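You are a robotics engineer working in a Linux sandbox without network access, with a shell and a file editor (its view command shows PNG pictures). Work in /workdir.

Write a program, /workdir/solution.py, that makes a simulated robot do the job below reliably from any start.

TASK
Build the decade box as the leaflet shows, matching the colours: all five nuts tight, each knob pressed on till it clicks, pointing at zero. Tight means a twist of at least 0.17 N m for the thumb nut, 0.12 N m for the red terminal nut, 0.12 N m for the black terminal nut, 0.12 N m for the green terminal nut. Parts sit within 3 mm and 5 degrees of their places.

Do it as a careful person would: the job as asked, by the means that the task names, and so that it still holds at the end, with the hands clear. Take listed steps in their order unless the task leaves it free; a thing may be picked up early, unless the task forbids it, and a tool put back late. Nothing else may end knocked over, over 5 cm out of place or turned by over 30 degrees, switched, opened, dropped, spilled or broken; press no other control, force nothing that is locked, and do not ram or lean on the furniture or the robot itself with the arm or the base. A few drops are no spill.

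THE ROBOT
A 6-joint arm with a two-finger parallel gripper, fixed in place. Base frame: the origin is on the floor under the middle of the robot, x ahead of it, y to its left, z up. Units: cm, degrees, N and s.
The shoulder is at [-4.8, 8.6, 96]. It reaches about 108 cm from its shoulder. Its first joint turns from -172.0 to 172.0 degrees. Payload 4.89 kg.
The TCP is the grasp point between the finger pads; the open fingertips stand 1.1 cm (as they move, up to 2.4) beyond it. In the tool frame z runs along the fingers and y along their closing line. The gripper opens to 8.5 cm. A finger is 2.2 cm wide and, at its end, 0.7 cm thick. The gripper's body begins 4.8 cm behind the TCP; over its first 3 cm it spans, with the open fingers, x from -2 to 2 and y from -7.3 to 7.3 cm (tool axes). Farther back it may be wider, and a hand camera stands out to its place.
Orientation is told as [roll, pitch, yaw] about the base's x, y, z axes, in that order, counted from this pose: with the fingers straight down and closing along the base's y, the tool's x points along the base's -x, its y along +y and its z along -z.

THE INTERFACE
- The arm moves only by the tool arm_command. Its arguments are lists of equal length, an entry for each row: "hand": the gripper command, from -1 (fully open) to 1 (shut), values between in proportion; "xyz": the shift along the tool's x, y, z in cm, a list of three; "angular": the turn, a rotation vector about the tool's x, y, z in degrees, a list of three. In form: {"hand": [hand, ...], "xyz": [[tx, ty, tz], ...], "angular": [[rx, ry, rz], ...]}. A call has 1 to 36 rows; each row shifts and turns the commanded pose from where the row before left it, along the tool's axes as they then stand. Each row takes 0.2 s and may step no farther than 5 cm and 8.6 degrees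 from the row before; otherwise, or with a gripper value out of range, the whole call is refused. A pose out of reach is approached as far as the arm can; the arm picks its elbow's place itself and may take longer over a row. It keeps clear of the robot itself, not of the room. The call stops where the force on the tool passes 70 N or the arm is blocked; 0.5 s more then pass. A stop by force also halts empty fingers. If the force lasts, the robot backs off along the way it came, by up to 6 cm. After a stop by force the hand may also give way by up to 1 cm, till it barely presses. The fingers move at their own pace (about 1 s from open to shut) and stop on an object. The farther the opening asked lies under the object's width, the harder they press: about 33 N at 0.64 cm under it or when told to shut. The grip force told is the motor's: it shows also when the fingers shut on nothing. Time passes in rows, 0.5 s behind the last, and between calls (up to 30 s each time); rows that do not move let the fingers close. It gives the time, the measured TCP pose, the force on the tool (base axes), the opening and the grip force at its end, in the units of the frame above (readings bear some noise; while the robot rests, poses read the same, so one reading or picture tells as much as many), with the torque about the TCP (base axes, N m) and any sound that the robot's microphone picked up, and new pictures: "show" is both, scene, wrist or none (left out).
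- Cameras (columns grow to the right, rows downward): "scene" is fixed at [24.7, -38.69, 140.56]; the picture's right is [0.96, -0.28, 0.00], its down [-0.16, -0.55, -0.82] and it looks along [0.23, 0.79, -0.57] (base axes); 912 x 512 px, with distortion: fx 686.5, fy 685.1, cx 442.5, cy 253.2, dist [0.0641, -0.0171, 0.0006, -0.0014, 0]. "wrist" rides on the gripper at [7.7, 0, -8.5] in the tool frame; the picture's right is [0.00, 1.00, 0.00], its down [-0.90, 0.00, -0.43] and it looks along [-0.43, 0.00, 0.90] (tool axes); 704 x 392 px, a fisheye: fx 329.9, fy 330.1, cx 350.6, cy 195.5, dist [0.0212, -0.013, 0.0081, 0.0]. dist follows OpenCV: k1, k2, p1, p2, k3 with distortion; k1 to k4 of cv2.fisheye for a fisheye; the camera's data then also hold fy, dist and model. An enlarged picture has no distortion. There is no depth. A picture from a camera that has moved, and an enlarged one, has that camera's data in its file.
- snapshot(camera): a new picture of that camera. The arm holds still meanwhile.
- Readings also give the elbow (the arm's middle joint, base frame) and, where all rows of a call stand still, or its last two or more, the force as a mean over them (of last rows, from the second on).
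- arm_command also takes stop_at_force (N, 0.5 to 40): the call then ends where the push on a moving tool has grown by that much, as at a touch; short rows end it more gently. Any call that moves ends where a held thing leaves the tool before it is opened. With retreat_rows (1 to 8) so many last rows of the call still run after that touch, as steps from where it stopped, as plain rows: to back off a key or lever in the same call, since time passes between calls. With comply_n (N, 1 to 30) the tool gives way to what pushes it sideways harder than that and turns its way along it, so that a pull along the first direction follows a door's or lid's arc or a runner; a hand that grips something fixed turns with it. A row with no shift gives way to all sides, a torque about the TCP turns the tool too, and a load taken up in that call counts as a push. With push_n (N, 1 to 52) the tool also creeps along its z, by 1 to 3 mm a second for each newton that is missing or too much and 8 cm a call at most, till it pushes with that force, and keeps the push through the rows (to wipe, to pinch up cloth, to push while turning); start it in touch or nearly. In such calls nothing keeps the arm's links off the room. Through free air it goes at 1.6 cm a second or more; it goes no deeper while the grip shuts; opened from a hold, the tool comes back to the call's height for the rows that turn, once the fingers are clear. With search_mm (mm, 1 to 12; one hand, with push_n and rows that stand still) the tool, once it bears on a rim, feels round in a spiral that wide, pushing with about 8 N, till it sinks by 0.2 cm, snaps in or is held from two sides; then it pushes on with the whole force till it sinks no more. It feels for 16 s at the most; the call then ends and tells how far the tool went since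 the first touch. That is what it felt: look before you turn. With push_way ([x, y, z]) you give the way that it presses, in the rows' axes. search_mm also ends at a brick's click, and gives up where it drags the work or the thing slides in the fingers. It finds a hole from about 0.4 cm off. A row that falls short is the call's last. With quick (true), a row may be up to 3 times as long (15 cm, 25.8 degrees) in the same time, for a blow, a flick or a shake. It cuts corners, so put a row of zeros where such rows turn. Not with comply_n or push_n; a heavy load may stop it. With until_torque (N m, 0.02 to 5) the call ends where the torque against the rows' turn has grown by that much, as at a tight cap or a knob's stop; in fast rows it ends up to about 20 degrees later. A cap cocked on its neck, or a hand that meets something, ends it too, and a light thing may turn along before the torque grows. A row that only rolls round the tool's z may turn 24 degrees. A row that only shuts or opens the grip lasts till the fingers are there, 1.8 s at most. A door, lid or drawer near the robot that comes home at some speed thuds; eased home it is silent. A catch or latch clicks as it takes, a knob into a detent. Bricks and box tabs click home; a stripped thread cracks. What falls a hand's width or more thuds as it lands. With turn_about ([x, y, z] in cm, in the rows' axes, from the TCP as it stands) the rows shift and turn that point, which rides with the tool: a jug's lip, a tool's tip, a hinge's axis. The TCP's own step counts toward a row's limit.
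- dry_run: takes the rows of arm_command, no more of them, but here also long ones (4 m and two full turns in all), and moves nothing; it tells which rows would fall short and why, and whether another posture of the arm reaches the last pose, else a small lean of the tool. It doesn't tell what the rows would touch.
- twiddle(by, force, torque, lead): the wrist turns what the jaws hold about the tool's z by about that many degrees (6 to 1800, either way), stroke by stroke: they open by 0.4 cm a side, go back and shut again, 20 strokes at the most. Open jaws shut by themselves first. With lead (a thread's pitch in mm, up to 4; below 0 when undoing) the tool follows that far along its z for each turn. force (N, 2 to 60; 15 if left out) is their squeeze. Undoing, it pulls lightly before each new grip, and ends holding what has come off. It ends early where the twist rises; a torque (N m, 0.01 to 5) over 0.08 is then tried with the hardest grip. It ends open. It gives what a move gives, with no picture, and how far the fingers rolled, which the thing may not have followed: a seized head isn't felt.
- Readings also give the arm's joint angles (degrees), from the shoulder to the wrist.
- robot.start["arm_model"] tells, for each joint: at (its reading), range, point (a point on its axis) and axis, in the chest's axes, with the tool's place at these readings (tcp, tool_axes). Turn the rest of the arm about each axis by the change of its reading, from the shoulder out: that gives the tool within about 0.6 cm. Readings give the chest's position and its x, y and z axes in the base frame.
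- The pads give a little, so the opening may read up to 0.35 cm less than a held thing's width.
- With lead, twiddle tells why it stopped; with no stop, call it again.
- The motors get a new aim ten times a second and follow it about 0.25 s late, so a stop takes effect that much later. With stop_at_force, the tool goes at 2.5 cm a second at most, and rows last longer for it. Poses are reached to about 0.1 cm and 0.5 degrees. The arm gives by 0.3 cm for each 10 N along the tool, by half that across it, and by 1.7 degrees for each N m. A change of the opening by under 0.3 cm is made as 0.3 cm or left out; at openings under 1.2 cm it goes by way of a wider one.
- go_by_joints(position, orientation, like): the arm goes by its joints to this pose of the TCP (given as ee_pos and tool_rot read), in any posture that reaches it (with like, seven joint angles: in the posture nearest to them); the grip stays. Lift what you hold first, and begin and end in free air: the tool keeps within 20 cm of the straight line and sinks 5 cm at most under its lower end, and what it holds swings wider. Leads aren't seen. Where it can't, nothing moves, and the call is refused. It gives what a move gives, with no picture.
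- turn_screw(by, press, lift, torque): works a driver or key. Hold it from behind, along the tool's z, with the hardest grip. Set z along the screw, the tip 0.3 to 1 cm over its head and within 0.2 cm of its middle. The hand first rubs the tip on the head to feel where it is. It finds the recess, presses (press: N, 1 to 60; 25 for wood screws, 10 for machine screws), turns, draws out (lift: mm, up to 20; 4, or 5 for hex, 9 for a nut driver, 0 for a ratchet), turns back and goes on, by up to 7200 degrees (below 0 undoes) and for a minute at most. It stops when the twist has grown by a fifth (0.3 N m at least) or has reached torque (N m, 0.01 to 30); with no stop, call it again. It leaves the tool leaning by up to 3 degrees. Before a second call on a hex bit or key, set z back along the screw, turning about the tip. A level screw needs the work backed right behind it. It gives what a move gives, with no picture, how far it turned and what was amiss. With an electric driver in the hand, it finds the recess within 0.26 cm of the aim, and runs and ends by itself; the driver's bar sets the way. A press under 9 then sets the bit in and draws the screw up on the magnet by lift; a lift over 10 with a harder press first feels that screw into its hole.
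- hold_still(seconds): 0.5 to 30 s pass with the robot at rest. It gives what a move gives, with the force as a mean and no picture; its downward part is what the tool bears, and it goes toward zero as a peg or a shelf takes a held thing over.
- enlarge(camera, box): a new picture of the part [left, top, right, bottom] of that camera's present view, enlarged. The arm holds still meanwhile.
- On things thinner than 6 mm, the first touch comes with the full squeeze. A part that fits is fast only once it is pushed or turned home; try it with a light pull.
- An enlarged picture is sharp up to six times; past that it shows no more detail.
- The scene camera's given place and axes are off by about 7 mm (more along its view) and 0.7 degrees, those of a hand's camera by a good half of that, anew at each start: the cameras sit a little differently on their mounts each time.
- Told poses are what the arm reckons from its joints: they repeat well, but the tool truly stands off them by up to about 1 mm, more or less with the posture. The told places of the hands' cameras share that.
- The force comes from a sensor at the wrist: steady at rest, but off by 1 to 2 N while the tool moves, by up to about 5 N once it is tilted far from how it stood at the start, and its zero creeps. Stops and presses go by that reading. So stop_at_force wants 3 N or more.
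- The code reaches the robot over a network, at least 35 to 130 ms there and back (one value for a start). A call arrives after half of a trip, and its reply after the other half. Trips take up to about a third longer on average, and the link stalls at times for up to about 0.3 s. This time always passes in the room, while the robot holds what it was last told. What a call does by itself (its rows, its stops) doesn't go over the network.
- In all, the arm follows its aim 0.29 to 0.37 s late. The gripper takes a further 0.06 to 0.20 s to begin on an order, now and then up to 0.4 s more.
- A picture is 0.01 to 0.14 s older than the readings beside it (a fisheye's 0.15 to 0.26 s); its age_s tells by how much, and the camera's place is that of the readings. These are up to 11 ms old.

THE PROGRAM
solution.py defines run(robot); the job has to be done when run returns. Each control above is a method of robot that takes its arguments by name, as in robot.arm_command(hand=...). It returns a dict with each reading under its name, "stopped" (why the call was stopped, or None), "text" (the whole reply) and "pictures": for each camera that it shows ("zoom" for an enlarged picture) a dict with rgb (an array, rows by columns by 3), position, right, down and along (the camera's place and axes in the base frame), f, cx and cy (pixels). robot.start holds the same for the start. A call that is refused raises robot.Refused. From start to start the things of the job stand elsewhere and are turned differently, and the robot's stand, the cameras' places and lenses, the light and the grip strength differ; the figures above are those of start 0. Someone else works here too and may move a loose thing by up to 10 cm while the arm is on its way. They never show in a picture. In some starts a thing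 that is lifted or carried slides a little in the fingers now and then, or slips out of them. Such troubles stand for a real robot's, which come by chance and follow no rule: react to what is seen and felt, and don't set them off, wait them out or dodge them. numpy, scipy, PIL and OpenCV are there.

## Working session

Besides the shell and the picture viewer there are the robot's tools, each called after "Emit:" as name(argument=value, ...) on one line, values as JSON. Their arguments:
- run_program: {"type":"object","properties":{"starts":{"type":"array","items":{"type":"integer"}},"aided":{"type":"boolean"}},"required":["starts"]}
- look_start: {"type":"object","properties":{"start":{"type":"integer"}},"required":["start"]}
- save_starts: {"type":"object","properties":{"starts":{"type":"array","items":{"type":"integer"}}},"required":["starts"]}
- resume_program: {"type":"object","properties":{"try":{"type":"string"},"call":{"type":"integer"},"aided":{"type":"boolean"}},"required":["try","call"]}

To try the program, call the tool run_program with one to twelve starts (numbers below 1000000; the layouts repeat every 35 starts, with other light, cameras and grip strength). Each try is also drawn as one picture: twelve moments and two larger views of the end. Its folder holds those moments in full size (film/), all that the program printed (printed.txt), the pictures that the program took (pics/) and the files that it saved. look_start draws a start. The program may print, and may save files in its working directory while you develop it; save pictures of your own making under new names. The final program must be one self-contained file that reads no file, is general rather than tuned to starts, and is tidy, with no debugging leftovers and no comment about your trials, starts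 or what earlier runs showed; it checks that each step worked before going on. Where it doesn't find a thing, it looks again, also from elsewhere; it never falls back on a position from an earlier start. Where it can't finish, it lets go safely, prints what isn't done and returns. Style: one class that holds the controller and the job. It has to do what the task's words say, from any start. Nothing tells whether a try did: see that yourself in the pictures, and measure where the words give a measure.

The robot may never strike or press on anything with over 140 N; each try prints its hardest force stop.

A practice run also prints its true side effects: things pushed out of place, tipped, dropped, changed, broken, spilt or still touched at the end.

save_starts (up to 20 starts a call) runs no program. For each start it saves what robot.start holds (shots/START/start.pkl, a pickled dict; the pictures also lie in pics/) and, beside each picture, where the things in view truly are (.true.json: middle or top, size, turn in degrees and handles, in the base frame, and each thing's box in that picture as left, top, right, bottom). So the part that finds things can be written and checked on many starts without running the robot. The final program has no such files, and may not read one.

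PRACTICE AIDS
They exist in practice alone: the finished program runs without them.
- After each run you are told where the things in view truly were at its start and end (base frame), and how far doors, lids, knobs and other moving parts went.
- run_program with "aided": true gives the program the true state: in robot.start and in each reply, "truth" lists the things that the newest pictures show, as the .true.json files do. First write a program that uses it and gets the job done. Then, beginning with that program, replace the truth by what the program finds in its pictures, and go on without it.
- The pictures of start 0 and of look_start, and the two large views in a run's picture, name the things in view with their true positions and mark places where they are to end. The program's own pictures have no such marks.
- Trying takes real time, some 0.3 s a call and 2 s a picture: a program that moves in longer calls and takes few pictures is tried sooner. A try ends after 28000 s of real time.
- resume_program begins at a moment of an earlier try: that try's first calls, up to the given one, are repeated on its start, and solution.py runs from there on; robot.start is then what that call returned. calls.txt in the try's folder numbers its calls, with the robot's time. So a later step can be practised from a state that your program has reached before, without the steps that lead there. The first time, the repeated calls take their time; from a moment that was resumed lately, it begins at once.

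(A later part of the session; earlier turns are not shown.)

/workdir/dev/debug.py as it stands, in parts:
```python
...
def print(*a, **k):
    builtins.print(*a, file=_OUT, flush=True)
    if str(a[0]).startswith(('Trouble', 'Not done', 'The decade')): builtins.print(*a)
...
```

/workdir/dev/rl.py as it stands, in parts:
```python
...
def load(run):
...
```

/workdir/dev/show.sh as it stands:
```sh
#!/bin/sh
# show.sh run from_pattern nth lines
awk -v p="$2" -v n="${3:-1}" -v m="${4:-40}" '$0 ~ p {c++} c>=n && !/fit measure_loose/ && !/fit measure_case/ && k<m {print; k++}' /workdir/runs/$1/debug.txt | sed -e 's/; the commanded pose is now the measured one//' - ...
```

Emit:
run_program(starts=[1425,1460,1401,1402,1406,1408,1409,1413,1415,1418,1429,1431], aided=false)

```text
start 1425: the program ran to its end; ended at 1049 s after 444 calls; force stops 0; side effects: none; picture: runs/029_start1425/film.png
truly, at the start (base frame, cm): steel case middle [58.9, 25.5, 77.3], turned -88.0 degrees; red switch deck middle [65.0, 42.4, 76.7], turned 82.0 degrees; yellow switch deck middle [33.1, 38.7, 76.7], turned -174.0 degrees; green switch deck middle [48.4, 45.1, 76.7], turned 29.0 degrees; blue switch deck middle [74.6, 51.0, 76.7], turned -12.0 degrees; dial panel middle [42.1, 23.8, 76.8], turned -93.0 degrees; red terminal collar middle [36.5, 8.2, 74.6], turned -50.0 degrees; black terminal collar middle [52.2, 5.0, 74.6], turned 159.0 degrees; green terminal collar middle [63.3, -0.2, 74.6], turned 109.0 degrees; thumb nut middle [67.1, 10.3, 74.8], turned 68.0 degrees; thumb nut middle [65.7, -5.9, 74.8], turned 63.0 degrees; red terminal nut middle [46.6, 8.3, 75.0], turned 142.0 degrees; black terminal nut middle [60.1, 7.4, 75.0], turned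 101.0 degrees; green terminal nut middle [57.7, 3.1, 75.0], turned 132.0 degrees; red pointer knob middle [45.6, 38.2, 74.9], turned -18.0 degrees; yellow pointer knob middle [55.9, 40.1, 74.9], turned 16.0 degrees
truly, at the end (base frame, cm): steel case middle [58.8, 25.6, 77.3], turned -88.0 degrees; dial panel middle [58.9, 25.6, 79.8], turned -88.0 degrees; red terminal collar middle [55.4, 29.7, 79.2], turned -19.0 degrees; black terminal collar middle [55.6, 25.5, 79.2], turned -171.0 degrees; green terminal collar middle [55.7, 21.2, 79.2], turned 142.0 degrees; thumb nut middle [54.9, 34.5, 79.4], turned 77.0 degrees; thumb nut middle [55.5, 16.3, 79.4], turned 71.0 degrees; red terminal nut middle [55.5, 29.6, 80.9], turned 145.0 degrees; black terminal nut middle [55.6, 25.4, 80.9], turned 114.0 degrees; green terminal nut middle [55.8, 21.2, 80.9], turned 146.0 degrees; red pointer knob middle [60.8, 32.5, 79.7], turned -88.0 degrees; yellow pointer knob middle [61.0, 27.9, 79.7], turned -87.0 degrees; green pointer knob middle [61.1, 23.3, 79.7], turned -88.0 degrees; blue pointer knob middle [61.3, 18.7, 79.7], turned -89.0 degrees; decade box leaflet middle [83.0, 17.7, 87.3], turned -87.0 degrees; panel rest middle [42.1, 23.8, 74.7], turned -93.0 degrees
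Trouble: the red deck slipped out of the fingers.
The decade box is built.

start 1460: the program ran to its end; ended at 981 s after 418 calls; force stops 0; side effects: none; picture: runs/029_start1460/film.png
truly, at the start (base frame, cm): steel case middle [58.9, 25.6, 77.3], turned -87.0 degrees; red switch deck middle [65.0, 42.4, 76.7], turned 82.0 degrees; yellow switch deck middle [33.1, 38.7, 76.7], turned -174.0 degrees; green switch deck middle [48.4, 45.1, 76.7], turned 29.0 degrees; blue switch deck middle [74.6, 51.0, 76.7], turned -12.0 degrees; dial panel middle [42.1, 23.8, 76.8], turned -93.0 degrees; red terminal collar middle [36.5, 8.2, 74.6], turned -50.0 degrees; black terminal collar middle [52.2, 5.0, 74.6], turned 159.0 degrees; green terminal collar middle [63.3, -0.1, 74.6], turned 109.0 degrees; thumb nut middle [67.1, 10.3, 74.8], turned 68.0 degrees; thumb nut middle [65.7, -5.9, 74.8], turned 63.0 degrees; red terminal nut middle [46.6, 8.3, 75.0], turned 142.0 degrees; black terminal nut middle [60.1, 7.4, 75.0], turned 102.0 degrees; green terminal nut middle [57.7, 3.1, 75.0], turned 132.0 degrees; red pointer knob middle [45.6, 38.2, 74.9], turned -18.0 degrees; yellow pointer knob middle [55.9, 40.1, 74.9], turned 16.0 degrees
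truly, at the end (base frame, cm): steel case middle [58.6, 25.6, 77.3], turned -88.0 degrees; dial panel middle [58.7, 25.6, 79.8], turned -88.0 degrees; red terminal collar middle [55.4, 29.6, 79.2], turned -18.0 degrees; black terminal collar middle [55.5, 25.5, 79.2], turned -170.0 degrees; green terminal collar middle [55.6, 21.2, 79.2], turned 141.0 degrees; thumb nut middle [54.8, 34.5, 79.4], turned 79.0 degrees; thumb nut middle [55.3, 16.3, 79.4], turned 70.0 degrees; red terminal nut middle [55.3, 29.7, 80.9], turned 154.0 degrees; black terminal nut middle [55.5, 25.5, 80.9], turned 114.0 degrees; green terminal nut middle [55.6, 21.3, 80.9], turned 146.0 degrees; red pointer knob middle [60.7, 32.5, 79.7], turned -88.0 degrees; yellow pointer knob middle [60.8, 27.9, 79.7], turned -88.0 degrees; green pointer knob middle [61.0, 23.3, 79.7], turned -87.0 degrees; blue pointer knob middle [61.0, 18.8, 79.7], turned -89.0 degrees; decade box leaflet middle [83.0, 17.8, 87.3], turned -87.0 degrees; panel rest middle [42.1, 23.8, 74.7], turned -93.0 degrees
The decade box is built.

start 1401: the program ran to its end; ended at 1125 s after 479 calls; force stops 0; side effects: none; picture: runs/029_start1401/film.png
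truly, at the start (base frame, cm): steel case middle [74.5, 36.2, 77.3], turned -90.0 degrees; red switch deck middle [53.2, 52.9, 76.7], turned 30.0 degrees; yellow switch deck middle [49.2, 59.6, 76.7], turned -133.0 degrees; green switch deck middle [81.6, 53.3, 76.7], turned -118.0 degrees; blue switch deck middle [71.8, 53.5, 76.7], turned -92.0 degrees; dial panel middle [53.4, 36.4, 76.8], turned -105.0 degrees; red terminal collar middle [73.5, 13.4, 74.6], turned 129.0 degrees; black terminal collar middle [49.5, 12.0, 74.6], turned -9.0 degrees; green terminal collar middle [74.4, 19.4, 74.6], turned 179.0 degrees; thumb nut middle [69.8, 19.8, 74.8], turned -40.0 degrees; thumb nut middle [82.2, 8.7, 74.8], turned 92.0 degrees; red terminal nut middle [55.7, 18.0, 75.0], turned -53.0 degrees; black terminal nut middle [78.9, 15.3, 75.0], turned 57.0 degrees; green terminal nut middle [68.0, 7.3, 75.0], turned 6.0 degrees; red pointer knob middle [65.0, 56.9, 74.9], turned -80.0 degrees; yellow pointer knob middle [81.1, 59.7, 74.9], turned -167.0 degrees
truly, at the end (base frame, cm): steel case middle [74.4, 36.3, 77.3], turned -90.0 degrees; dial panel middle [74.5, 36.2, 79.8], turned -90.0 degrees; red terminal collar middle [71.2, 40.5, 79.2], turned 159.0 degrees; black terminal collar middle [71.3, 36.2, 79.2], turned 20.0 degrees; green terminal collar middle [71.2, 32.1, 79.2], turned 179.0 degrees; thumb nut middle [70.8, 45.4, 79.4], turned -29.0 degrees; thumb nut middle [70.8, 27.2, 79.4], turned 102.0 degrees; red terminal nut middle [71.2, 40.5, 80.9], turned -43.0 degrees; black terminal nut middle [71.2, 36.3, 80.9], turned 70.0 degrees; green terminal nut middle [71.2, 32.1, 80.9], turned 18.0 degrees; red pointer knob middle [76.6, 43.2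, 79.7], turned -89.0 degrees; yellow pointer knob middle [76.6, 38.6, 79.7], turned -89.0 degrees; green pointer knob middle [76.7, 34.0, 79.7], turned -87.0 degrees; blue pointer knob middle [76.7, 29.4, 79.7], turned -89.0 degrees; decade box leaflet middle [100.1, 39.6, 87.3], turned -98.0 degrees; panel rest middle [53.4, 36.4, 74.7], turned -105.0 degrees
Trouble: the green deck slipped out of the fingers.
The decade box is built.

start 1402: the program ran to its end; ended at 1222 s after 520 calls; force stops 0; side effects: none; picture: runs/029_start1402/film.png
truly, at the start (base frame, cm): steel case middle [69.3, 37.5, 77.3], turned 102.0 degrees; red switch deck middle [46.4, 59.8, 76.7], turned 100.0 degrees; yellow switch deck middle [45.9, 51.7, 76.7], turned -12.0 degrees; green switch deck middle [59.3, 20.7, 76.7], turned -74.0 degrees; blue switch deck middle [57.2, 51.5, 76.7], turned -105.0 degrees; dial panel middle [53.7, 36.3, 76.8], turned -90.0 degrees; red terminal collar middle [78.2, 14.4, 74.6], turned -112.0 degrees; black terminal collar middle [43.7, 29.4, 74.6], turned 143.0 degrees; green terminal collar middle [77.2, 54.0, 74.6], turned 51.0 degrees; thumb nut middle [80.6, 30.4, 74.8], turned -92.0 degrees; thumb nut middle [74.1, 9.7, 74.8], turned -160.0 degrees; red terminal nut middle [50.0, 11.9, 75.0], turned -103.0 degrees; black terminal nut middle [66.0, 16.6, 75.0], turned 106.0 degrees; green terminal nut middle [57.8, 15.7, 75.0], turned 156.0 degrees; red pointer knob middle [64.0, 55.1, 74.9], turned 22.0 degrees; yellow pointer knob middle [83.4, 52.0, 74.9], turned 104.0 degrees
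truly, at the end (base frame, cm): steel case middle [69.3, 37.5, 77.3], turned 102.0 degrees; dial panel middle [69.4, 37.5, 79.8], turned 102.0 degrees; red terminal collar middle [73.3, 34.0, 79.2], turned -100.0 degrees; black terminal collar middle [72.5, 38.2, 79.2], turned 154.0 degrees; green terminal collar middle [71.6, 42.2, 79.2], turned 33.0 degrees; thumb nut middle [74.8, 29.3, 79.4], turned -97.0 degrees; thumb nut middle [71.0, 47.1, 79.4], turned -120.0 degrees; red terminal nut middle [73.3, 34.1, 80.9], turned -110.0 degrees; black terminal nut middle [72.5, 38.2, 80.9], turned 102.0 degrees; green terminal nut middle [71.6, 42.3, 80.9], turned 145.0 degrees; red pointer knob middle [68.7, 30.4, 79.7], turned 103.0 degrees; yellow pointer knob middle [67.7, 34.8, 79.7], turned 103.0 degrees; green pointer knob middle [66.7, 39.3, 79.7], turned 102.0 degrees; blue pointer knob middle [65.8, 43.8, 79.7], turned 101.0 degrees; panel rest middle [53.7, 36.3, 74.7], turned -90.0 degrees; decade box leaflet middle [94.2, 27.2, 87.3], turned -90.0 degrees
Trouble: the brass thumb nut slipped out of the fingers.
The decade box is built.

start 1406: the program ran to its end; ended at 1071 s after 465 calls; force stops 0; side effects: none; picture: runs/029_start1406/film.png
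truly, at the start (base frame, cm): steel case middle [65.4, 44.5, 77.3], turned -95.0 degrees; red switch deck middle [53.1, 70.0, 76.7], turned 138.0 degrees; yellow switch deck middle [40.6, 68.2, 76.7], turned -179.0 degrees; green switch deck middle [76.8, 51.5, 76.7], turned 143.0 degrees; blue switch deck middle [61.0, 59.8, 76.7], turned -112.0 degrees; dial panel middle [49.5, 51.3, 76.8], turned -88.0 degrees; red terminal collar middle [53.0, 30.4, 74.6], turned 22.0 degrees; black terminal collar middle [49.9, 36.2, 74.6], turned 92.0 degrees; green terminal collar middle [36.7, 45.2, 74.6], turned 111.0 degrees; thumb nut middle [76.2, 31.3, 74.8], turned 122.0 degrees; thumb nut middle [71.9, 21.2, 74.8], turned 22.0 degrees; red terminal nut middle [52.2, 24.8, 75.0], turned 142.0 degrees; black terminal nut middle [67.5, 22.9, 75.0], turned 27.0 degrees; green terminal nut middle [48.9, 15.9, 75.0], turned 79.0 degrees; red pointer knob middle [47.3, 70.7, 74.9], turned 92.0 degrees; yellow pointer knob middle [70.9, 58.9, 74.9], turned 169.0 degrees
truly, at the end (base frame, cm): steel case middle [65.3, 44.5, 77.3], turned -95.0 degrees; dial panel middle [65.3, 44.4, 79.8], turned -95.0 degrees; red terminal collar middle [62.5, 49.0, 79.2], turned 47.0 degrees; black terminal collar middle [62.2, 44.7, 79.2], turned 87.0 degrees; green terminal collar middle [61.7, 40.6, 79.2], turned 105.0 degrees; thumb nut middle [60.9, 35.7, 79.4], turned 124.0 degrees; thumb nut middle [62.5, 53.9, 79.4], turned 27.0 degrees; red terminal nut middle [62.5, 48.9, 80.9], turned 146.0 degrees; black terminal nut middle [62.1, 44.8, 80.9], turned 5.0 degrees; green terminal nut middle [61.7, 40.6, 80.9], turned 86.0 degrees; red pointer knob middle [68.1, 51.2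, 79.7], turned -95.0 degrees; yellow pointer knob middle [67.7, 46.6, 79.7], turned -95.0 degrees; green pointer knob middle [67.3, 42.0, 79.7], turned -95.0 degrees; blue pointer knob middle [66.9, 37.5, 79.7], turned -96.0 degrees; decade box leaflet middle [91.8, 45.8, 87.3], turned -86.0 degrees; panel rest middle [49.5, 51.3, 74.7], turned -88.0 degrees
The decade box is built.

start 1408: the program ran to its end; ended at 1104 s after 456 calls; force stops 0; side effects: none; picture: runs/029_start1408/film.png
truly, at the start (base frame, cm): steel case middle [56.4, 42.8, 77.3], turned -89.0 degrees; red switch deck middle [59.7, 59.8, 76.7], turned -1.0 degrees; yellow switch deck middle [44.2, 58.1, 76.7], turned 161.0 degrees; green switch deck middle [66.4, 52.4, 76.7], turned 33.0 degrees; blue switch deck middle [38.8, 27.9, 76.7], turned 125.0 degrees; dial panel middle [42.1, 42.8, 76.8], turned -89.0 degrees; red terminal collar middle [64.2, 26.7, 74.6], turned 52.0 degrees; black terminal collar middle [57.6, 25.1, 74.6], turned -43.0 degrees; green terminal collar middle [32.2, 28.0, 74.6], turned -117.0 degrees; thumb nut middle [50.6, 22.1, 74.8], turned 80.0 degrees; thumb nut middle [68.4, 18.1, 74.8], turned -141.0 degrees; red terminal nut middle [45.0, 16.3, 75.0], turned -28.0 degrees; black terminal nut middle [61.2, 18.8, 75.0], turned 170.0 degrees; green terminal nut middle [41.9, 20.2, 75.0], turned -101.0 degrees; red pointer knob middle [51.5, 67.0, 74.9], turned -148.0 degrees; yellow pointer knob middle [71.4, 60.8, 74.9], turned 178.0 degrees
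truly, at the end (base frame, cm): steel case middle [56.1, 42.9, 77.3], turned -88.0 degrees; dial panel middle [56.2, 42.9, 79.8], turned -88.0 degrees; red terminal collar middle [52.8, 47.0, 79.2], turned 85.0 degrees; black terminal collar middle [53.0, 42.7, 79.2], turned -41.0 degrees; green terminal collar middle [53.0, 38.6, 79.2], turned -114.0 degrees; thumb nut middle [52.3, 51.9, 79.4], turned 88.0 degrees; thumb nut middle [52.8, 33.7, 79.4], turned -135.0 degrees; red terminal nut middle [52.8, 47.0, 80.9], turned -15.0 degrees; black terminal nut middle [52.9, 42.8, 80.9], turned -177.0 degrees; green terminal nut middle [53.0, 38.6, 80.9], turned -119.0 degrees; red pointer knob middle [58.2, 49.9, 79.7], turned -89.0 degrees; yellow pointer knob middle [58.3, 45.3, 79.7], turned -89.0 degrees; green pointer knob middle [58.4, 40.7, 79.7], turned -88.0 degrees; blue pointer knob middle [58.6, 36.0, 79.7], turned -87.0 degrees; panel rest middle [42.1, 42.8, 74.7], turned -89.0 degrees; decade box leaflet middle [84.9, 33.7, 87.3], turned -99.0 degrees
The decade box is built.

start 1409: the program ran to its end; ended at 1018 s after 444 calls; force stops 0; side effects: none; picture: runs/029_start1409/film.png
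truly, at the start (base frame, cm): steel case middle [67.7, 36.7, 77.3], turned -92.0 degrees; red switch deck middle [42.4, 48.9, 76.7], turned 93.0 degrees; yellow switch deck middle [43.8, 35.6, 76.7], turned -28.0 degrees; green switch deck middle [77.4, 48.1, 76.7], turned 170.0 degrees; blue switch deck middle [77.5, 34.8, 76.7], turned -34.0 degrees; dial panel middle [53.9, 39.9, 76.8], turned -90.0 degrees; red terminal collar middle [77.2, 17.0, 74.6], turned -10.0 degrees; black terminal collar middle [80.0, 24.8, 74.6], turned 67.0 degrees; green terminal collar middle [68.6, 21.9, 74.6], turned -118.0 degrees; thumb nut middle [75.3, 21.3, 74.8], turned 171.0 degrees; thumb nut middle [61.8, 16.9, 74.8], turned 169.0 degrees; red terminal nut middle [52.6, 14.9, 75.0], turned 106.0 degrees; black terminal nut middle [72.9, 15.8, 75.0], turned 104.0 degrees; green terminal nut middle [65.7, 8.8, 75.0], turned -156.0 degrees; red pointer knob middle [54.1, 55.1, 74.9], turned -128.0 degrees; yellow pointer knob middle [75.3, 58.4, 74.9], turned -145.0 degrees
truly, at the end (base frame, cm): steel case middle [67.6, 36.7, 77.3], turned -92.0 degrees; dial panel middle [67.7, 36.7, 79.8], turned -92.0 degrees; red terminal collar middle [64.6, 41.1, 79.2], turned 18.0 degrees; black terminal collar middle [64.4, 36.9, 79.2], turned 65.0 degrees; green terminal collar middle [64.3, 32.6, 79.2], turned -120.0 degrees; thumb nut middle [64.3, 46.0, 79.4], turned 176.0 degrees; thumb nut middle [63.7, 27.8, 79.4], turned 170.0 degrees; red terminal nut middle [64.6, 41.0, 80.9], turned 116.0 degrees; black terminal nut middle [64.4, 36.8, 80.9], turned 90.0 degrees; green terminal nut middle [64.3, 32.7, 80.9], turned -149.0 degrees; red pointer knob middle [70.1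, 43.6, 79.7], turned -91.0 degrees; yellow pointer knob middle [69.9, 39.0, 79.7], turned -93.0 degrees; green pointer knob middle [69.7, 34.4, 79.7], turned -92.0 degrees; blue pointer knob middle [69.6, 29.8, 79.7], turned -93.0 degrees; panel rest middle [53.9, 39.9, 74.7], turned -90.0 degrees; decade box leaflet middle [94.4, 39.2, 87.3], turned -91.0 degrees
The decade box is built.

start 1413: the program ran to its end; ended at 1120 s after 464 calls; force stops 0; side effects: none; picture: runs/029_start1413/film.png
truly, at the start (base frame, cm): steel case middle [58.1, 44.0, 77.3], turned -97.0 degrees; red switch deck middle [65.4, 67.8, 76.7], turned 156.0 degrees; yellow switch deck middle [39.4, 61.7, 76.7], turned 2.0 degrees; green switch deck middle [68.3, 55.6, 76.7], turned 4.0 degrees; blue switch deck middle [49.4, 68.7, 76.7], turned -71.0 degrees; dial panel middle [43.4, 46.4, 76.8], turned -88.0 degrees; red terminal collar middle [55.1, 19.0, 74.6], turned 78.0 degrees; black terminal collar middle [33.5, 42.5, 74.6], turned -144.0 degrees; green terminal collar middle [66.9, 28.7, 74.6], turned 127.0 degrees; thumb nut middle [59.3, 28.1, 74.8], turned -154.0 degrees; thumb nut middle [66.4, 16.2, 74.8], turned -6.0 degrees; red terminal nut middle [52.8, 22.9, 75.0], turned -154.0 degrees; black terminal nut middle [43.2, 22.2, 75.0], turned -99.0 degrees; green terminal nut middle [49.9, 11.7, 75.0], turned -37.0 degrees; red pointer knob middle [36.1, 68.5, 74.9], turned -67.0 degrees; yellow pointer knob middle [56.8, 66.8, 74.9], turned 168.0 degrees
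truly, at the end (base frame, cm): steel case middle [57.9, 44.0, 77.3], turned -97.0 degrees; dial panel middle [58.0, 44.0, 79.8], turned -98.0 degrees; red terminal collar middle [55.3, 48.6, 79.2], turned 100.0 degrees; black terminal collar middle [54.8, 44.4, 79.2], turned -151.0 degrees; green terminal collar middle [54.2, 40.2, 79.2], turned 146.0 degrees; thumb nut middle [53.2, 35.5, 79.4], turned -155.0 degrees; thumb nut middle [55.6, 53.5, 79.4], turned -11.0 degrees; red terminal nut middle [55.3, 48.6, 80.9], turned -147.0 degrees; black terminal nut middle [54.8, 44.4, 80.9], turned -128.0 degrees; green terminal nut middle [54.2, 40.3, 80.9], turned -90.0 degrees; red pointer knob middle [61.1, 50.6, 79.7], turned -96.0 degrees; yellow pointer knob middle [60.5, 46.0, 79.7], turned -98.0 degrees; green pointer knob middle [59.9, 41.4, 79.7], turned -98.0 degrees; blue pointer knob middle [59.3, 36.9, 79.7], turned -98.0 degrees; panel rest middle [43.4, 46.4, 74.7], turned -88.0 degrees; decade box leaflet middle [85.1, 37.2, 87.3], turned -100.0 degrees
Trouble: the fingers didn't close on the green terminal nut.
The decade box is built.

start 1415: the program ran to its end; ended at 1129 s after 464 calls; force stops 0; side effects: none; picture: runs/029_start1415/film.png
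truly, at the start (base frame, cm): steel case middle [67.6, 44.6, 77.3], turned 84.0 degrees; red switch deck middle [78.3, 43.1, 76.7], turned -48.0 degrees; yellow switch deck middle [58.4, 61.4, 76.7], turned -4.0 degrees; green switch deck middle [43.1, 52.7, 76.7], turned -77.0 degrees; blue switch deck middle [77.5, 60.8, 76.7], turned 2.0 degrees; dial panel middle [53.0, 46.2, 76.8], turned -90.0 degrees; red terminal collar middle [79.2, 16.6, 74.6], turned -72.0 degrees; black terminal collar middle [46.1, 67.6, 74.6], turned -174.0 degrees; green terminal collar middle [52.7, 28.9, 74.6], turned -66.0 degrees; thumb nut middle [74.2, 26.9, 74.8], turned 128.0 degrees; thumb nut middle [84.0, 17.8, 74.8], turned -23.0 degrees; red terminal nut middle [42.3, 18.6, 75.0], turned -101.0 degrees; black terminal nut middle [67.1, 24.0, 75.0], turned 120.0 degrees; green terminal nut middle [55.2, 20.4, 75.0], turned 87.0 degrees; red pointer knob middle [56.0, 66.3, 74.9], turned 15.0 degrees; yellow pointer knob middle [79.0, 54.2, 74.9], turned 67.0 degrees
truly, at the end (base frame, cm): steel case middle [67.6, 44.6, 77.3], turned 83.0 degrees; dial panel middle [67.6, 44.6, 79.8], turned 84.0 degrees; red terminal collar middle [70.3, 40.1, 79.2], turned -49.0 degrees; black terminal collar middle [70.7, 44.3, 79.2], turned 149.0 degrees; green terminal collar middle [71.2, 48.5, 79.2], turned -72.0 degrees; thumb nut middle [70.1, 35.1, 79.4], turned 104.0 degrees; thumb nut middle [72.2, 53.2, 79.4], turned -20.0 degrees; red terminal nut middle [70.3, 40.1, 80.9], turned -94.0 degrees; black terminal nut middle [70.8, 44.2, 80.9], turned 124.0 degrees; green terminal nut middle [71.3, 48.4, 80.9], turned 90.0 degrees; red pointer knob middle [64.7, 37.9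, 79.7], turned 84.0 degrees; yellow pointer knob middle [65.2, 42.6, 79.7], turned 84.0 degrees; green pointer knob middle [65.7, 47.1, 79.7], turned 83.0 degrees; blue pointer knob middle [66.2, 51.7, 79.7], turned 82.0 degrees; panel rest middle [53.0, 46.2, 74.7], turned -90.0 degrees; decade box leaflet middle [93.5, 49.3, 87.3], turned -95.0 degrees
Trouble: the blue knob slipped out of the fingers.
The decade box is built.

start 1418: the program ran to its end; ended at 1401 s after 529 calls; force stops 0; side effects: none; picture: runs/029_start1418/film.png
truly, at the start (base frame, cm): steel case middle [62.6, 51.5, 77.3], turned -89.0 degrees; red switch deck middle [52.4, 67.4, 76.7], turned -84.0 degrees; yellow switch deck middle [41.0, 65.5, 76.7], turned -64.0 degrees; green switch deck middle [61.7, 82.5, 76.7], turned -165.0 degrees; blue switch deck middle [73.5, 59.9, 76.7], turned 74.0 degrees; dial panel middle [48.1, 46.9, 76.8], turned -87.0 degrees; red terminal collar middle [84.9, 26.3, 74.6], turned -154.0 degrees; black terminal collar middle [60.8, 33.3, 74.6], turned 142.0 degrees; green terminal collar middle [65.3, 30.7, 74.6], turned -84.0 degrees; thumb nut middle [67.3, 34.9, 74.8], turned -29.0 degrees; thumb nut middle [66.0, 19.5, 74.8], turned 97.0 degrees; red terminal nut middle [48.9, 27.3, 75.0], turned -84.0 degrees; black terminal nut middle [58.5, 26.9, 75.0], turned 178.0 degrees; green terminal nut middle [55.2, 32.1, 75.0], turned -82.0 degrees; red pointer knob middle [57.2, 72.9, 74.9], turned -144.0 degrees; yellow pointer knob middle [68.4, 68.1, 74.9], turned -72.0 degrees
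truly, at the end (base frame, cm): steel case middle [62.5, 51.5, 77.3], turned -89.0 degrees; dial panel middle [62.6, 51.5, 79.8], turned -89.0 degrees; red terminal collar middle [59.2, 55.7, 79.2], turned -123.0 degrees; black terminal collar middle [59.4, 51.4, 79.2], turned 142.0 degrees; green terminal collar middle [59.4, 47.2, 79.2], turned -82.0 degrees; thumb nut middle [58.7, 60.5, 79.4], turned -16.0 degrees; thumb nut middle [59.1, 42.3, 79.4], turned 76.0 degrees; red terminal nut middle [59.2, 55.6, 80.9], turned -175.0 degrees; black terminal nut middle [59.3, 51.4, 80.9], turned 130.0 degrees; green terminal nut middle [59.4, 47.2, 80.9], turned -131.0 degrees; red pointer knob middle [64.6, 58.4, 79.7], turned -89.0 degrees; yellow pointer knob middle [64.7, 53.9, 79.7], turned -89.0 degrees; green pointer knob middle [64.8, 49.3, 79.7], turned -91.0 degrees; blue pointer knob middle [64.9, 44.7, 79.7], turned -90.0 degrees; panel rest middle [48.1, 46.9, 74.7], turned -87.0 degrees; decade box leaflet middle [90.1, 55.5, 87.3], turned -82.0 degrees
Trouble: the green deck isn't where it was.
Trouble: the red terminal nut slipped out of the fingers.
The decade box is built.

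start 1429: the program ran to its end; ended at 1133 s after 454 calls; force stops 0; side effects: none; picture: runs/029_start1429/film.png
truly, at the start (base frame, cm): steel case middle [55.2, 6.1, 77.3], turned 6.0 degrees; red switch deck middle [44.3, 58.3, 76.7], turned 58.0 degrees; yellow switch deck middle [72.6, 50.8, 76.7], turned -44.0 degrees; green switch deck middle [73.2, 59.8, 76.7], turned -9.0 degrees; blue switch deck middle [55.1, 51.7, 76.7], turned -71.0 degrees; dial panel middle [55.8, 36.0, 76.8], turned -79.0 degrees; red terminal collar middle [85.3, 7.8, 74.6], turned -15.0 degrees; black terminal collar middle [50.1, 20.3, 74.6], turned 169.0 degrees; green terminal collar middle [42.1, 38.6, 74.6], turned 160.0 degrees; thumb nut middle [69.7, 27.9, 74.8], turned -24.0 degrees; thumb nut middle [75.6, 12.5, 74.8], turned 28.0 degrees; red terminal nut middle [43.6, 31.2, 75.0], turned 112.0 degrees; black terminal nut middle [75.2, 20.5, 75.0], turned 70.0 degrees; green terminal nut middle [55.9, 16.0, 75.0], turned 147.0 degrees; red pointer knob middle [60.8, 56.0, 74.9], turned -41.0 degrees; yellow pointer knob middle [78.4, 36.1, 74.9], turned 154.0 degrees
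truly, at the end (base frame, cm): steel case middle [55.1, 6.1, 77.3], turned 5.0 degrees; dial panel middle [55.1, 6.2, 79.8], turned 5.0 degrees; red terminal collar middle [51.3, 2.5, 79.2], turned -39.0 degrees; black terminal collar middle [55.4, 2.9, 79.2], turned 145.0 degrees; green terminal collar middle [59.6, 3.3, 79.2], turned 105.0 degrees; thumb nut middle [46.4, 1.6, 79.4], turned -69.0 degrees; thumb nut middle [64.5, 3.4, 79.4], turned 12.0 degrees; red terminal nut middle [51.3, 2.5, 80.9], turned 73.0 degrees; black terminal nut middle [55.4, 2.9, 80.9], turned -2.0 degrees; green terminal nut middle [59.6, 3.3, 80.9], turned 76.0 degrees; red pointer knob middle [48.1, 7.6, 79.7], turned 6.0 degrees; yellow pointer knob middle [52.7, 8.0, 79.7], turned 6.0 degrees; green pointer knob middle [57.3, 8.5, 79.7], turned 6.0 degrees; blue pointer knob middle [61.8, 9.0, 79.7], turned 4.0 degrees; clear guard middle [73.0, -14.2, 77.5], turned 0.0 degrees; brown can capacitor middle [65.9, -22.8, 77.4], turned -90.0 degrees
Trouble: the fingers didn't close on the yellow knob.
The decade box is built.

start 1431: the program ran to its end; ended at 1158 s after 284 calls; force stops 0; side effects: none; picture: runs/029_start1431/film.png
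truly, at the start (base frame, cm): steel case middle [53.8, -45.6, 77.3], turned -152.0 degrees; red switch deck middle [54.8, -22.6, 76.7], turned -20.0 degrees; yellow switch deck middle [28.7, -32.3, 76.7], turned -19.0 degrees; green switch deck middle [49.5, -13.6, 76.7], turned 143.0 degrees; blue switch deck middle [75.9, -35.8, 76.7], turned 26.0 degrees; dial panel middle [41.7, -33.7, 76.8], turned -134.0 degrees; red terminal collar middle [19.2, -45.2, 74.6], turned -64.0 degrees; black terminal collar middle [27.4, -56.3, 74.6], turned -52.0 degrees; green terminal collar middle [32.8, -54.3, 74.6], turned -169.0 degrees; thumb nut middle [48.2, -62.1, 74.8], turned 58.0 degrees; thumb nut middle [39.0, -66.6, 74.8], turned -158.0 degrees; red terminal nut middle [21.2, -51.1, 75.0], turned 23.0 degrees; black terminal nut middle [31.0, -49.7, 75.0], turned 135.0 degrees; green terminal nut middle [39.7, -58.8, 75.0], turned -142.0 degrees; red pointer knob middle [62.7, -23.3, 74.9], turned -157.0 degrees; yellow pointer knob middle [67.9, -34.9, 74.9], turned 51.0 degrees
truly, at the end (base frame, cm): steel case middle [53.8, -45.6, 77.3], turned -152.0 degrees; red switch deck middle [60.7, -44.0, 77.4], turned -151.0 degrees; yellow switch deck middle [56.6, -46.2, 77.4], turned -151.0 degrees; green switch deck middle [45.7, -11.8, 75.4], turned -23.0 degrees; blue switch deck middle [75.9, -35.8, 76.7], turned 26.0 degrees; dial panel middle [41.7, -33.7, 76.8], turned -134.0 degrees; red terminal collar middle [19.2, -45.2, 74.6], turned -64.0 degrees; black terminal collar middle [27.4, -56.3, 74.6], turned -52.0 degrees; green terminal collar middle [32.8, -54.3, 74.6], turned -169.0 degrees; thumb nut middle [48.2, -62.1, 74.8], turned 58.0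 degrees; thumb nut middle [39.0, -66.6, 74.8], turned -158.0 degrees; red terminal nut middle [21.2, -51.1, 75.0], turned 23.0 degrees; black terminal nut middle [31.0, -49.7, 75.0], turned 135.0 degrees; green terminal nut middle [39.7, -58.8, 75.0], turned -142.0 degrees; red pointer knob middle [62.7, -23.3, 74.9], turned -157.0 degrees; yellow pointer knob middle [67.9, -34.9, 74.9], turned 51.0 degrees
Trouble: the green deck slipped out of the fingers.
Trouble: the arm couldn't get there.
Trouble: the arm couldn't get there.
Trouble: the arm couldn't get there.
Trouble: the arm couldn't get there.
Trouble: the arm couldn't get there.
Trouble: the arm couldn't get there.
Trouble: the arm couldn't get there.
Trouble: the arm couldn't get there.
Trouble: the arm couldn't get there.
Trouble: the arm couldn't get there.
Trouble: the arm couldn't get there.
Trouble: the arm couldn't get there.
Trouble: the arm couldn't get there.
Trouble: the arm couldn't get there.
Not done: green deck, blue deck, white panel, brass thumb nut, brass thumb nut, red collar, black collar, green collar, red terminal nut, black terminal nut, green terminal nut, red knob, yellow knob, green knob, blue knob.
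```

```bash
cd /workdir && dev/show.sh 029_start1431 "install green deck" 1 40 210; python3 - <<'E'
import pickle
C=pickle.load(open('/workdir/runs/029_start1431/calls.pkl','rb'))
n=0
for i,c in enumerate(C):
    r=c[4]
    if 'out of reach' in r.get('text',''):
        n+=1
        if n<3:
            for d in C[i-1:i+1]: print(d[0],d[2],d[4].get('time'),d[4].get('ee_pos'),d[4].get('tool_rot'),d[4].get('joint angles'))
            print(r['text'][:900])
E
```

```text
install green deck t 132.3 #54
  pick green deck t 132.3 #54
    grasp [ 49.217 -13.895  78.879] yaw -161 lean 0 detours 0.0 w 2.18 crowd 0.00 stretch 34.1 roll 126 1.4s
    grasp [ 49.335 -13.924  78.879] yaw -162 lean 0 detours 0.0 w 2.18 crowd 0.00 stretch 34.2 roll 127 0.7s
    held [-0.009  0.     4.749] w 2.2 g 27.9
  lower_onto green deck t 147.9 #61
    #62 t 149.8 [49.36, -13.88, 86.85] [-0.2, 0.2, -162.0] F [0.4, -0.3, 0.6] Tz -0.03 w 0.0 g 22.5   stopped in row 6: the held thing left the tool
Trouble: the green deck slipped out of the fingers.
  take_stock green deck t 149.8 #62
  survey  t 153.3 #64
   case [ 53.72  -45.615  74.061] -151.66830066937493 [('green deck', [48.0, -13.0]), ('blue deck', [75.6, -35.4]), ('white panel', [41.6, -33.7]), ('brass thumb nut', [48.1, -62.1]), ('brass thumb nut', [38.9,
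install green deck t 171.9 #70
  pick green deck t 171.9 #70
  inspect green deck t 171.9 #70
      think [ 45.703 -11.783  75.494] tilt 92 heading 157
    grasp [ 43.554 -11.259  76.785] yaw -23 lean 42 detours 1.0 w 2.18 crowd 0.00 stretch 13.4 roll -19 0.2s
Trouble: the arm couldn't get there.
  take_stock green deck t 216.2 #77
  survey  t 218.8 #79
   case [ 53.712 -45.595  74.061] -151.658408837944 [('green deck', [48.0, -13.0]), ('blue deck', [75.6, -35.4]), ('white panel', [41.7, -33.7]), ('brass thumb nut', [48.1, -62.1]), ('brass thumb nut', [39.0, -
install green deck t 236.4 #85
  pick green deck t 236.4 #85
  inspect green deck t 236.4 #85
      think [ 45.719 -11.773  75.485] tilt 92 heading 157
    grasp [ 43.561 -11.249  76.763] yaw -23 lean 42 detours 1.0 w 2.18 crowd 0.00 stretch 13.5 roll -19 0.1s
Trouble: the arm couldn't get there.
  take_stock green deck t 281.6 #92
  survey  t 284.4 #94
   case [ 53.685 -45.64   74.061] -151.59307153730566 [('green deck', [48.0, -13.1]), ('blue deck', [75.6, -35.4]), ('white panel', [41.7, -33.6]), ('brass thumb nut', [48.1, -62.1]), ('brass thumb nut', [38.9,
install green deck t 308.6 #102
  pick green deck t 308.6 #102
  inspect green deck t 308.6 #102
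      think [ 45.693 -11.768  75.493] tilt 92 heading 157
    grasp [ 43.544 -11.245  76.784] yaw -23 lean 42 detours 1.0 w 2.18 crowd 0.00 stretch 13.4 roll -19 0.1s
Trouble: the arm couldn't get there.
  take_stock green deck t 358.4 #109
  survey  t 361.2 #111
   case [ 53.719 -45.588  74.061] -151.58958234576096 [('green deck', [47.9, -13.2]), ('blue deck', [75.6, -35.4]), ('white panel', [41.7, -33.7]), ('brass thumb nut', [48.1, -62.1]), ('brass thumb nut', [39.0,
install green deck t 379.0 #117
  pick green deck t 379.0 #117
76 inspect None None None None
77 pick 216.2 [43.55, -11.23, 83.74] [-8.9, -28.6, -4.3] [-43.6, 7.7, 0.0, 158.8, 194.6, 79.6, -34.4]
time: 216.2
ee_pos: [43.55, -11.23, 83.74]
tool_rot: [-8.9, -28.6, -4.3]
ft_force: [1.1, 0.1, 0.3]
torque: [0.04, 0.19, -0.05]
gripper_width: 3.08
grip_force: 0.1
joint angles: [-43.6, 7.7, 0.0, 158.8, 194.6, 79.6, -34.4]
elbow: [10.58, -3.39, 138.1]
out of reach, approached as far as the arm can: row 12 (row 12: the arm would meet the robot's body; short by 0.3 cm and 4.0 degrees)
joints allow a turn about the tool's z of: [210.0, -140.0]
chest position: [0.01, -0.01, 95.99]
chest axes: [[1.0, 0.0, 0.0], [0.0, 1.0, 0.0], [0.0, 0.0, 1.0]]
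91 inspect None None None None
92 pick 281.6 [43.54, -11.15, 83.71] [-9.2, -28.9, -3.9] [-43.5, 8.1, 0.0, 159.0, 195.7, 79.6, -34.6]
time: 281.6
ee_pos: [43.54, -11.15, 83.71]
tool_rot: [-9.2, -28.9, -3.9]
ft_force: [0.1, 0.3, 0.4]
torque: [0.03, 0.08, -0.03]
gripper_width: 3.08
grip_force: 0.0
joint angles: [-43.5, 8.1, 0.0, 159.0, 195.7, 79.6, -34.6]
elbow: [10.79, -3.62, 138.11]
out of reach, approached as far as the arm can: row 12 (row 12: the arm would meet the robot's body; short by 0.3 cm and 5.0 degrees)
joints allow a turn about the tool's z of: [200.0, -140.0]
chest position: [0.01, -0.01, 95.99]
chest axes: [[1.0, 0.0, 0.0], [0.0, 1.0, 0.0], [0.0, 0.0, 1.0]]
```

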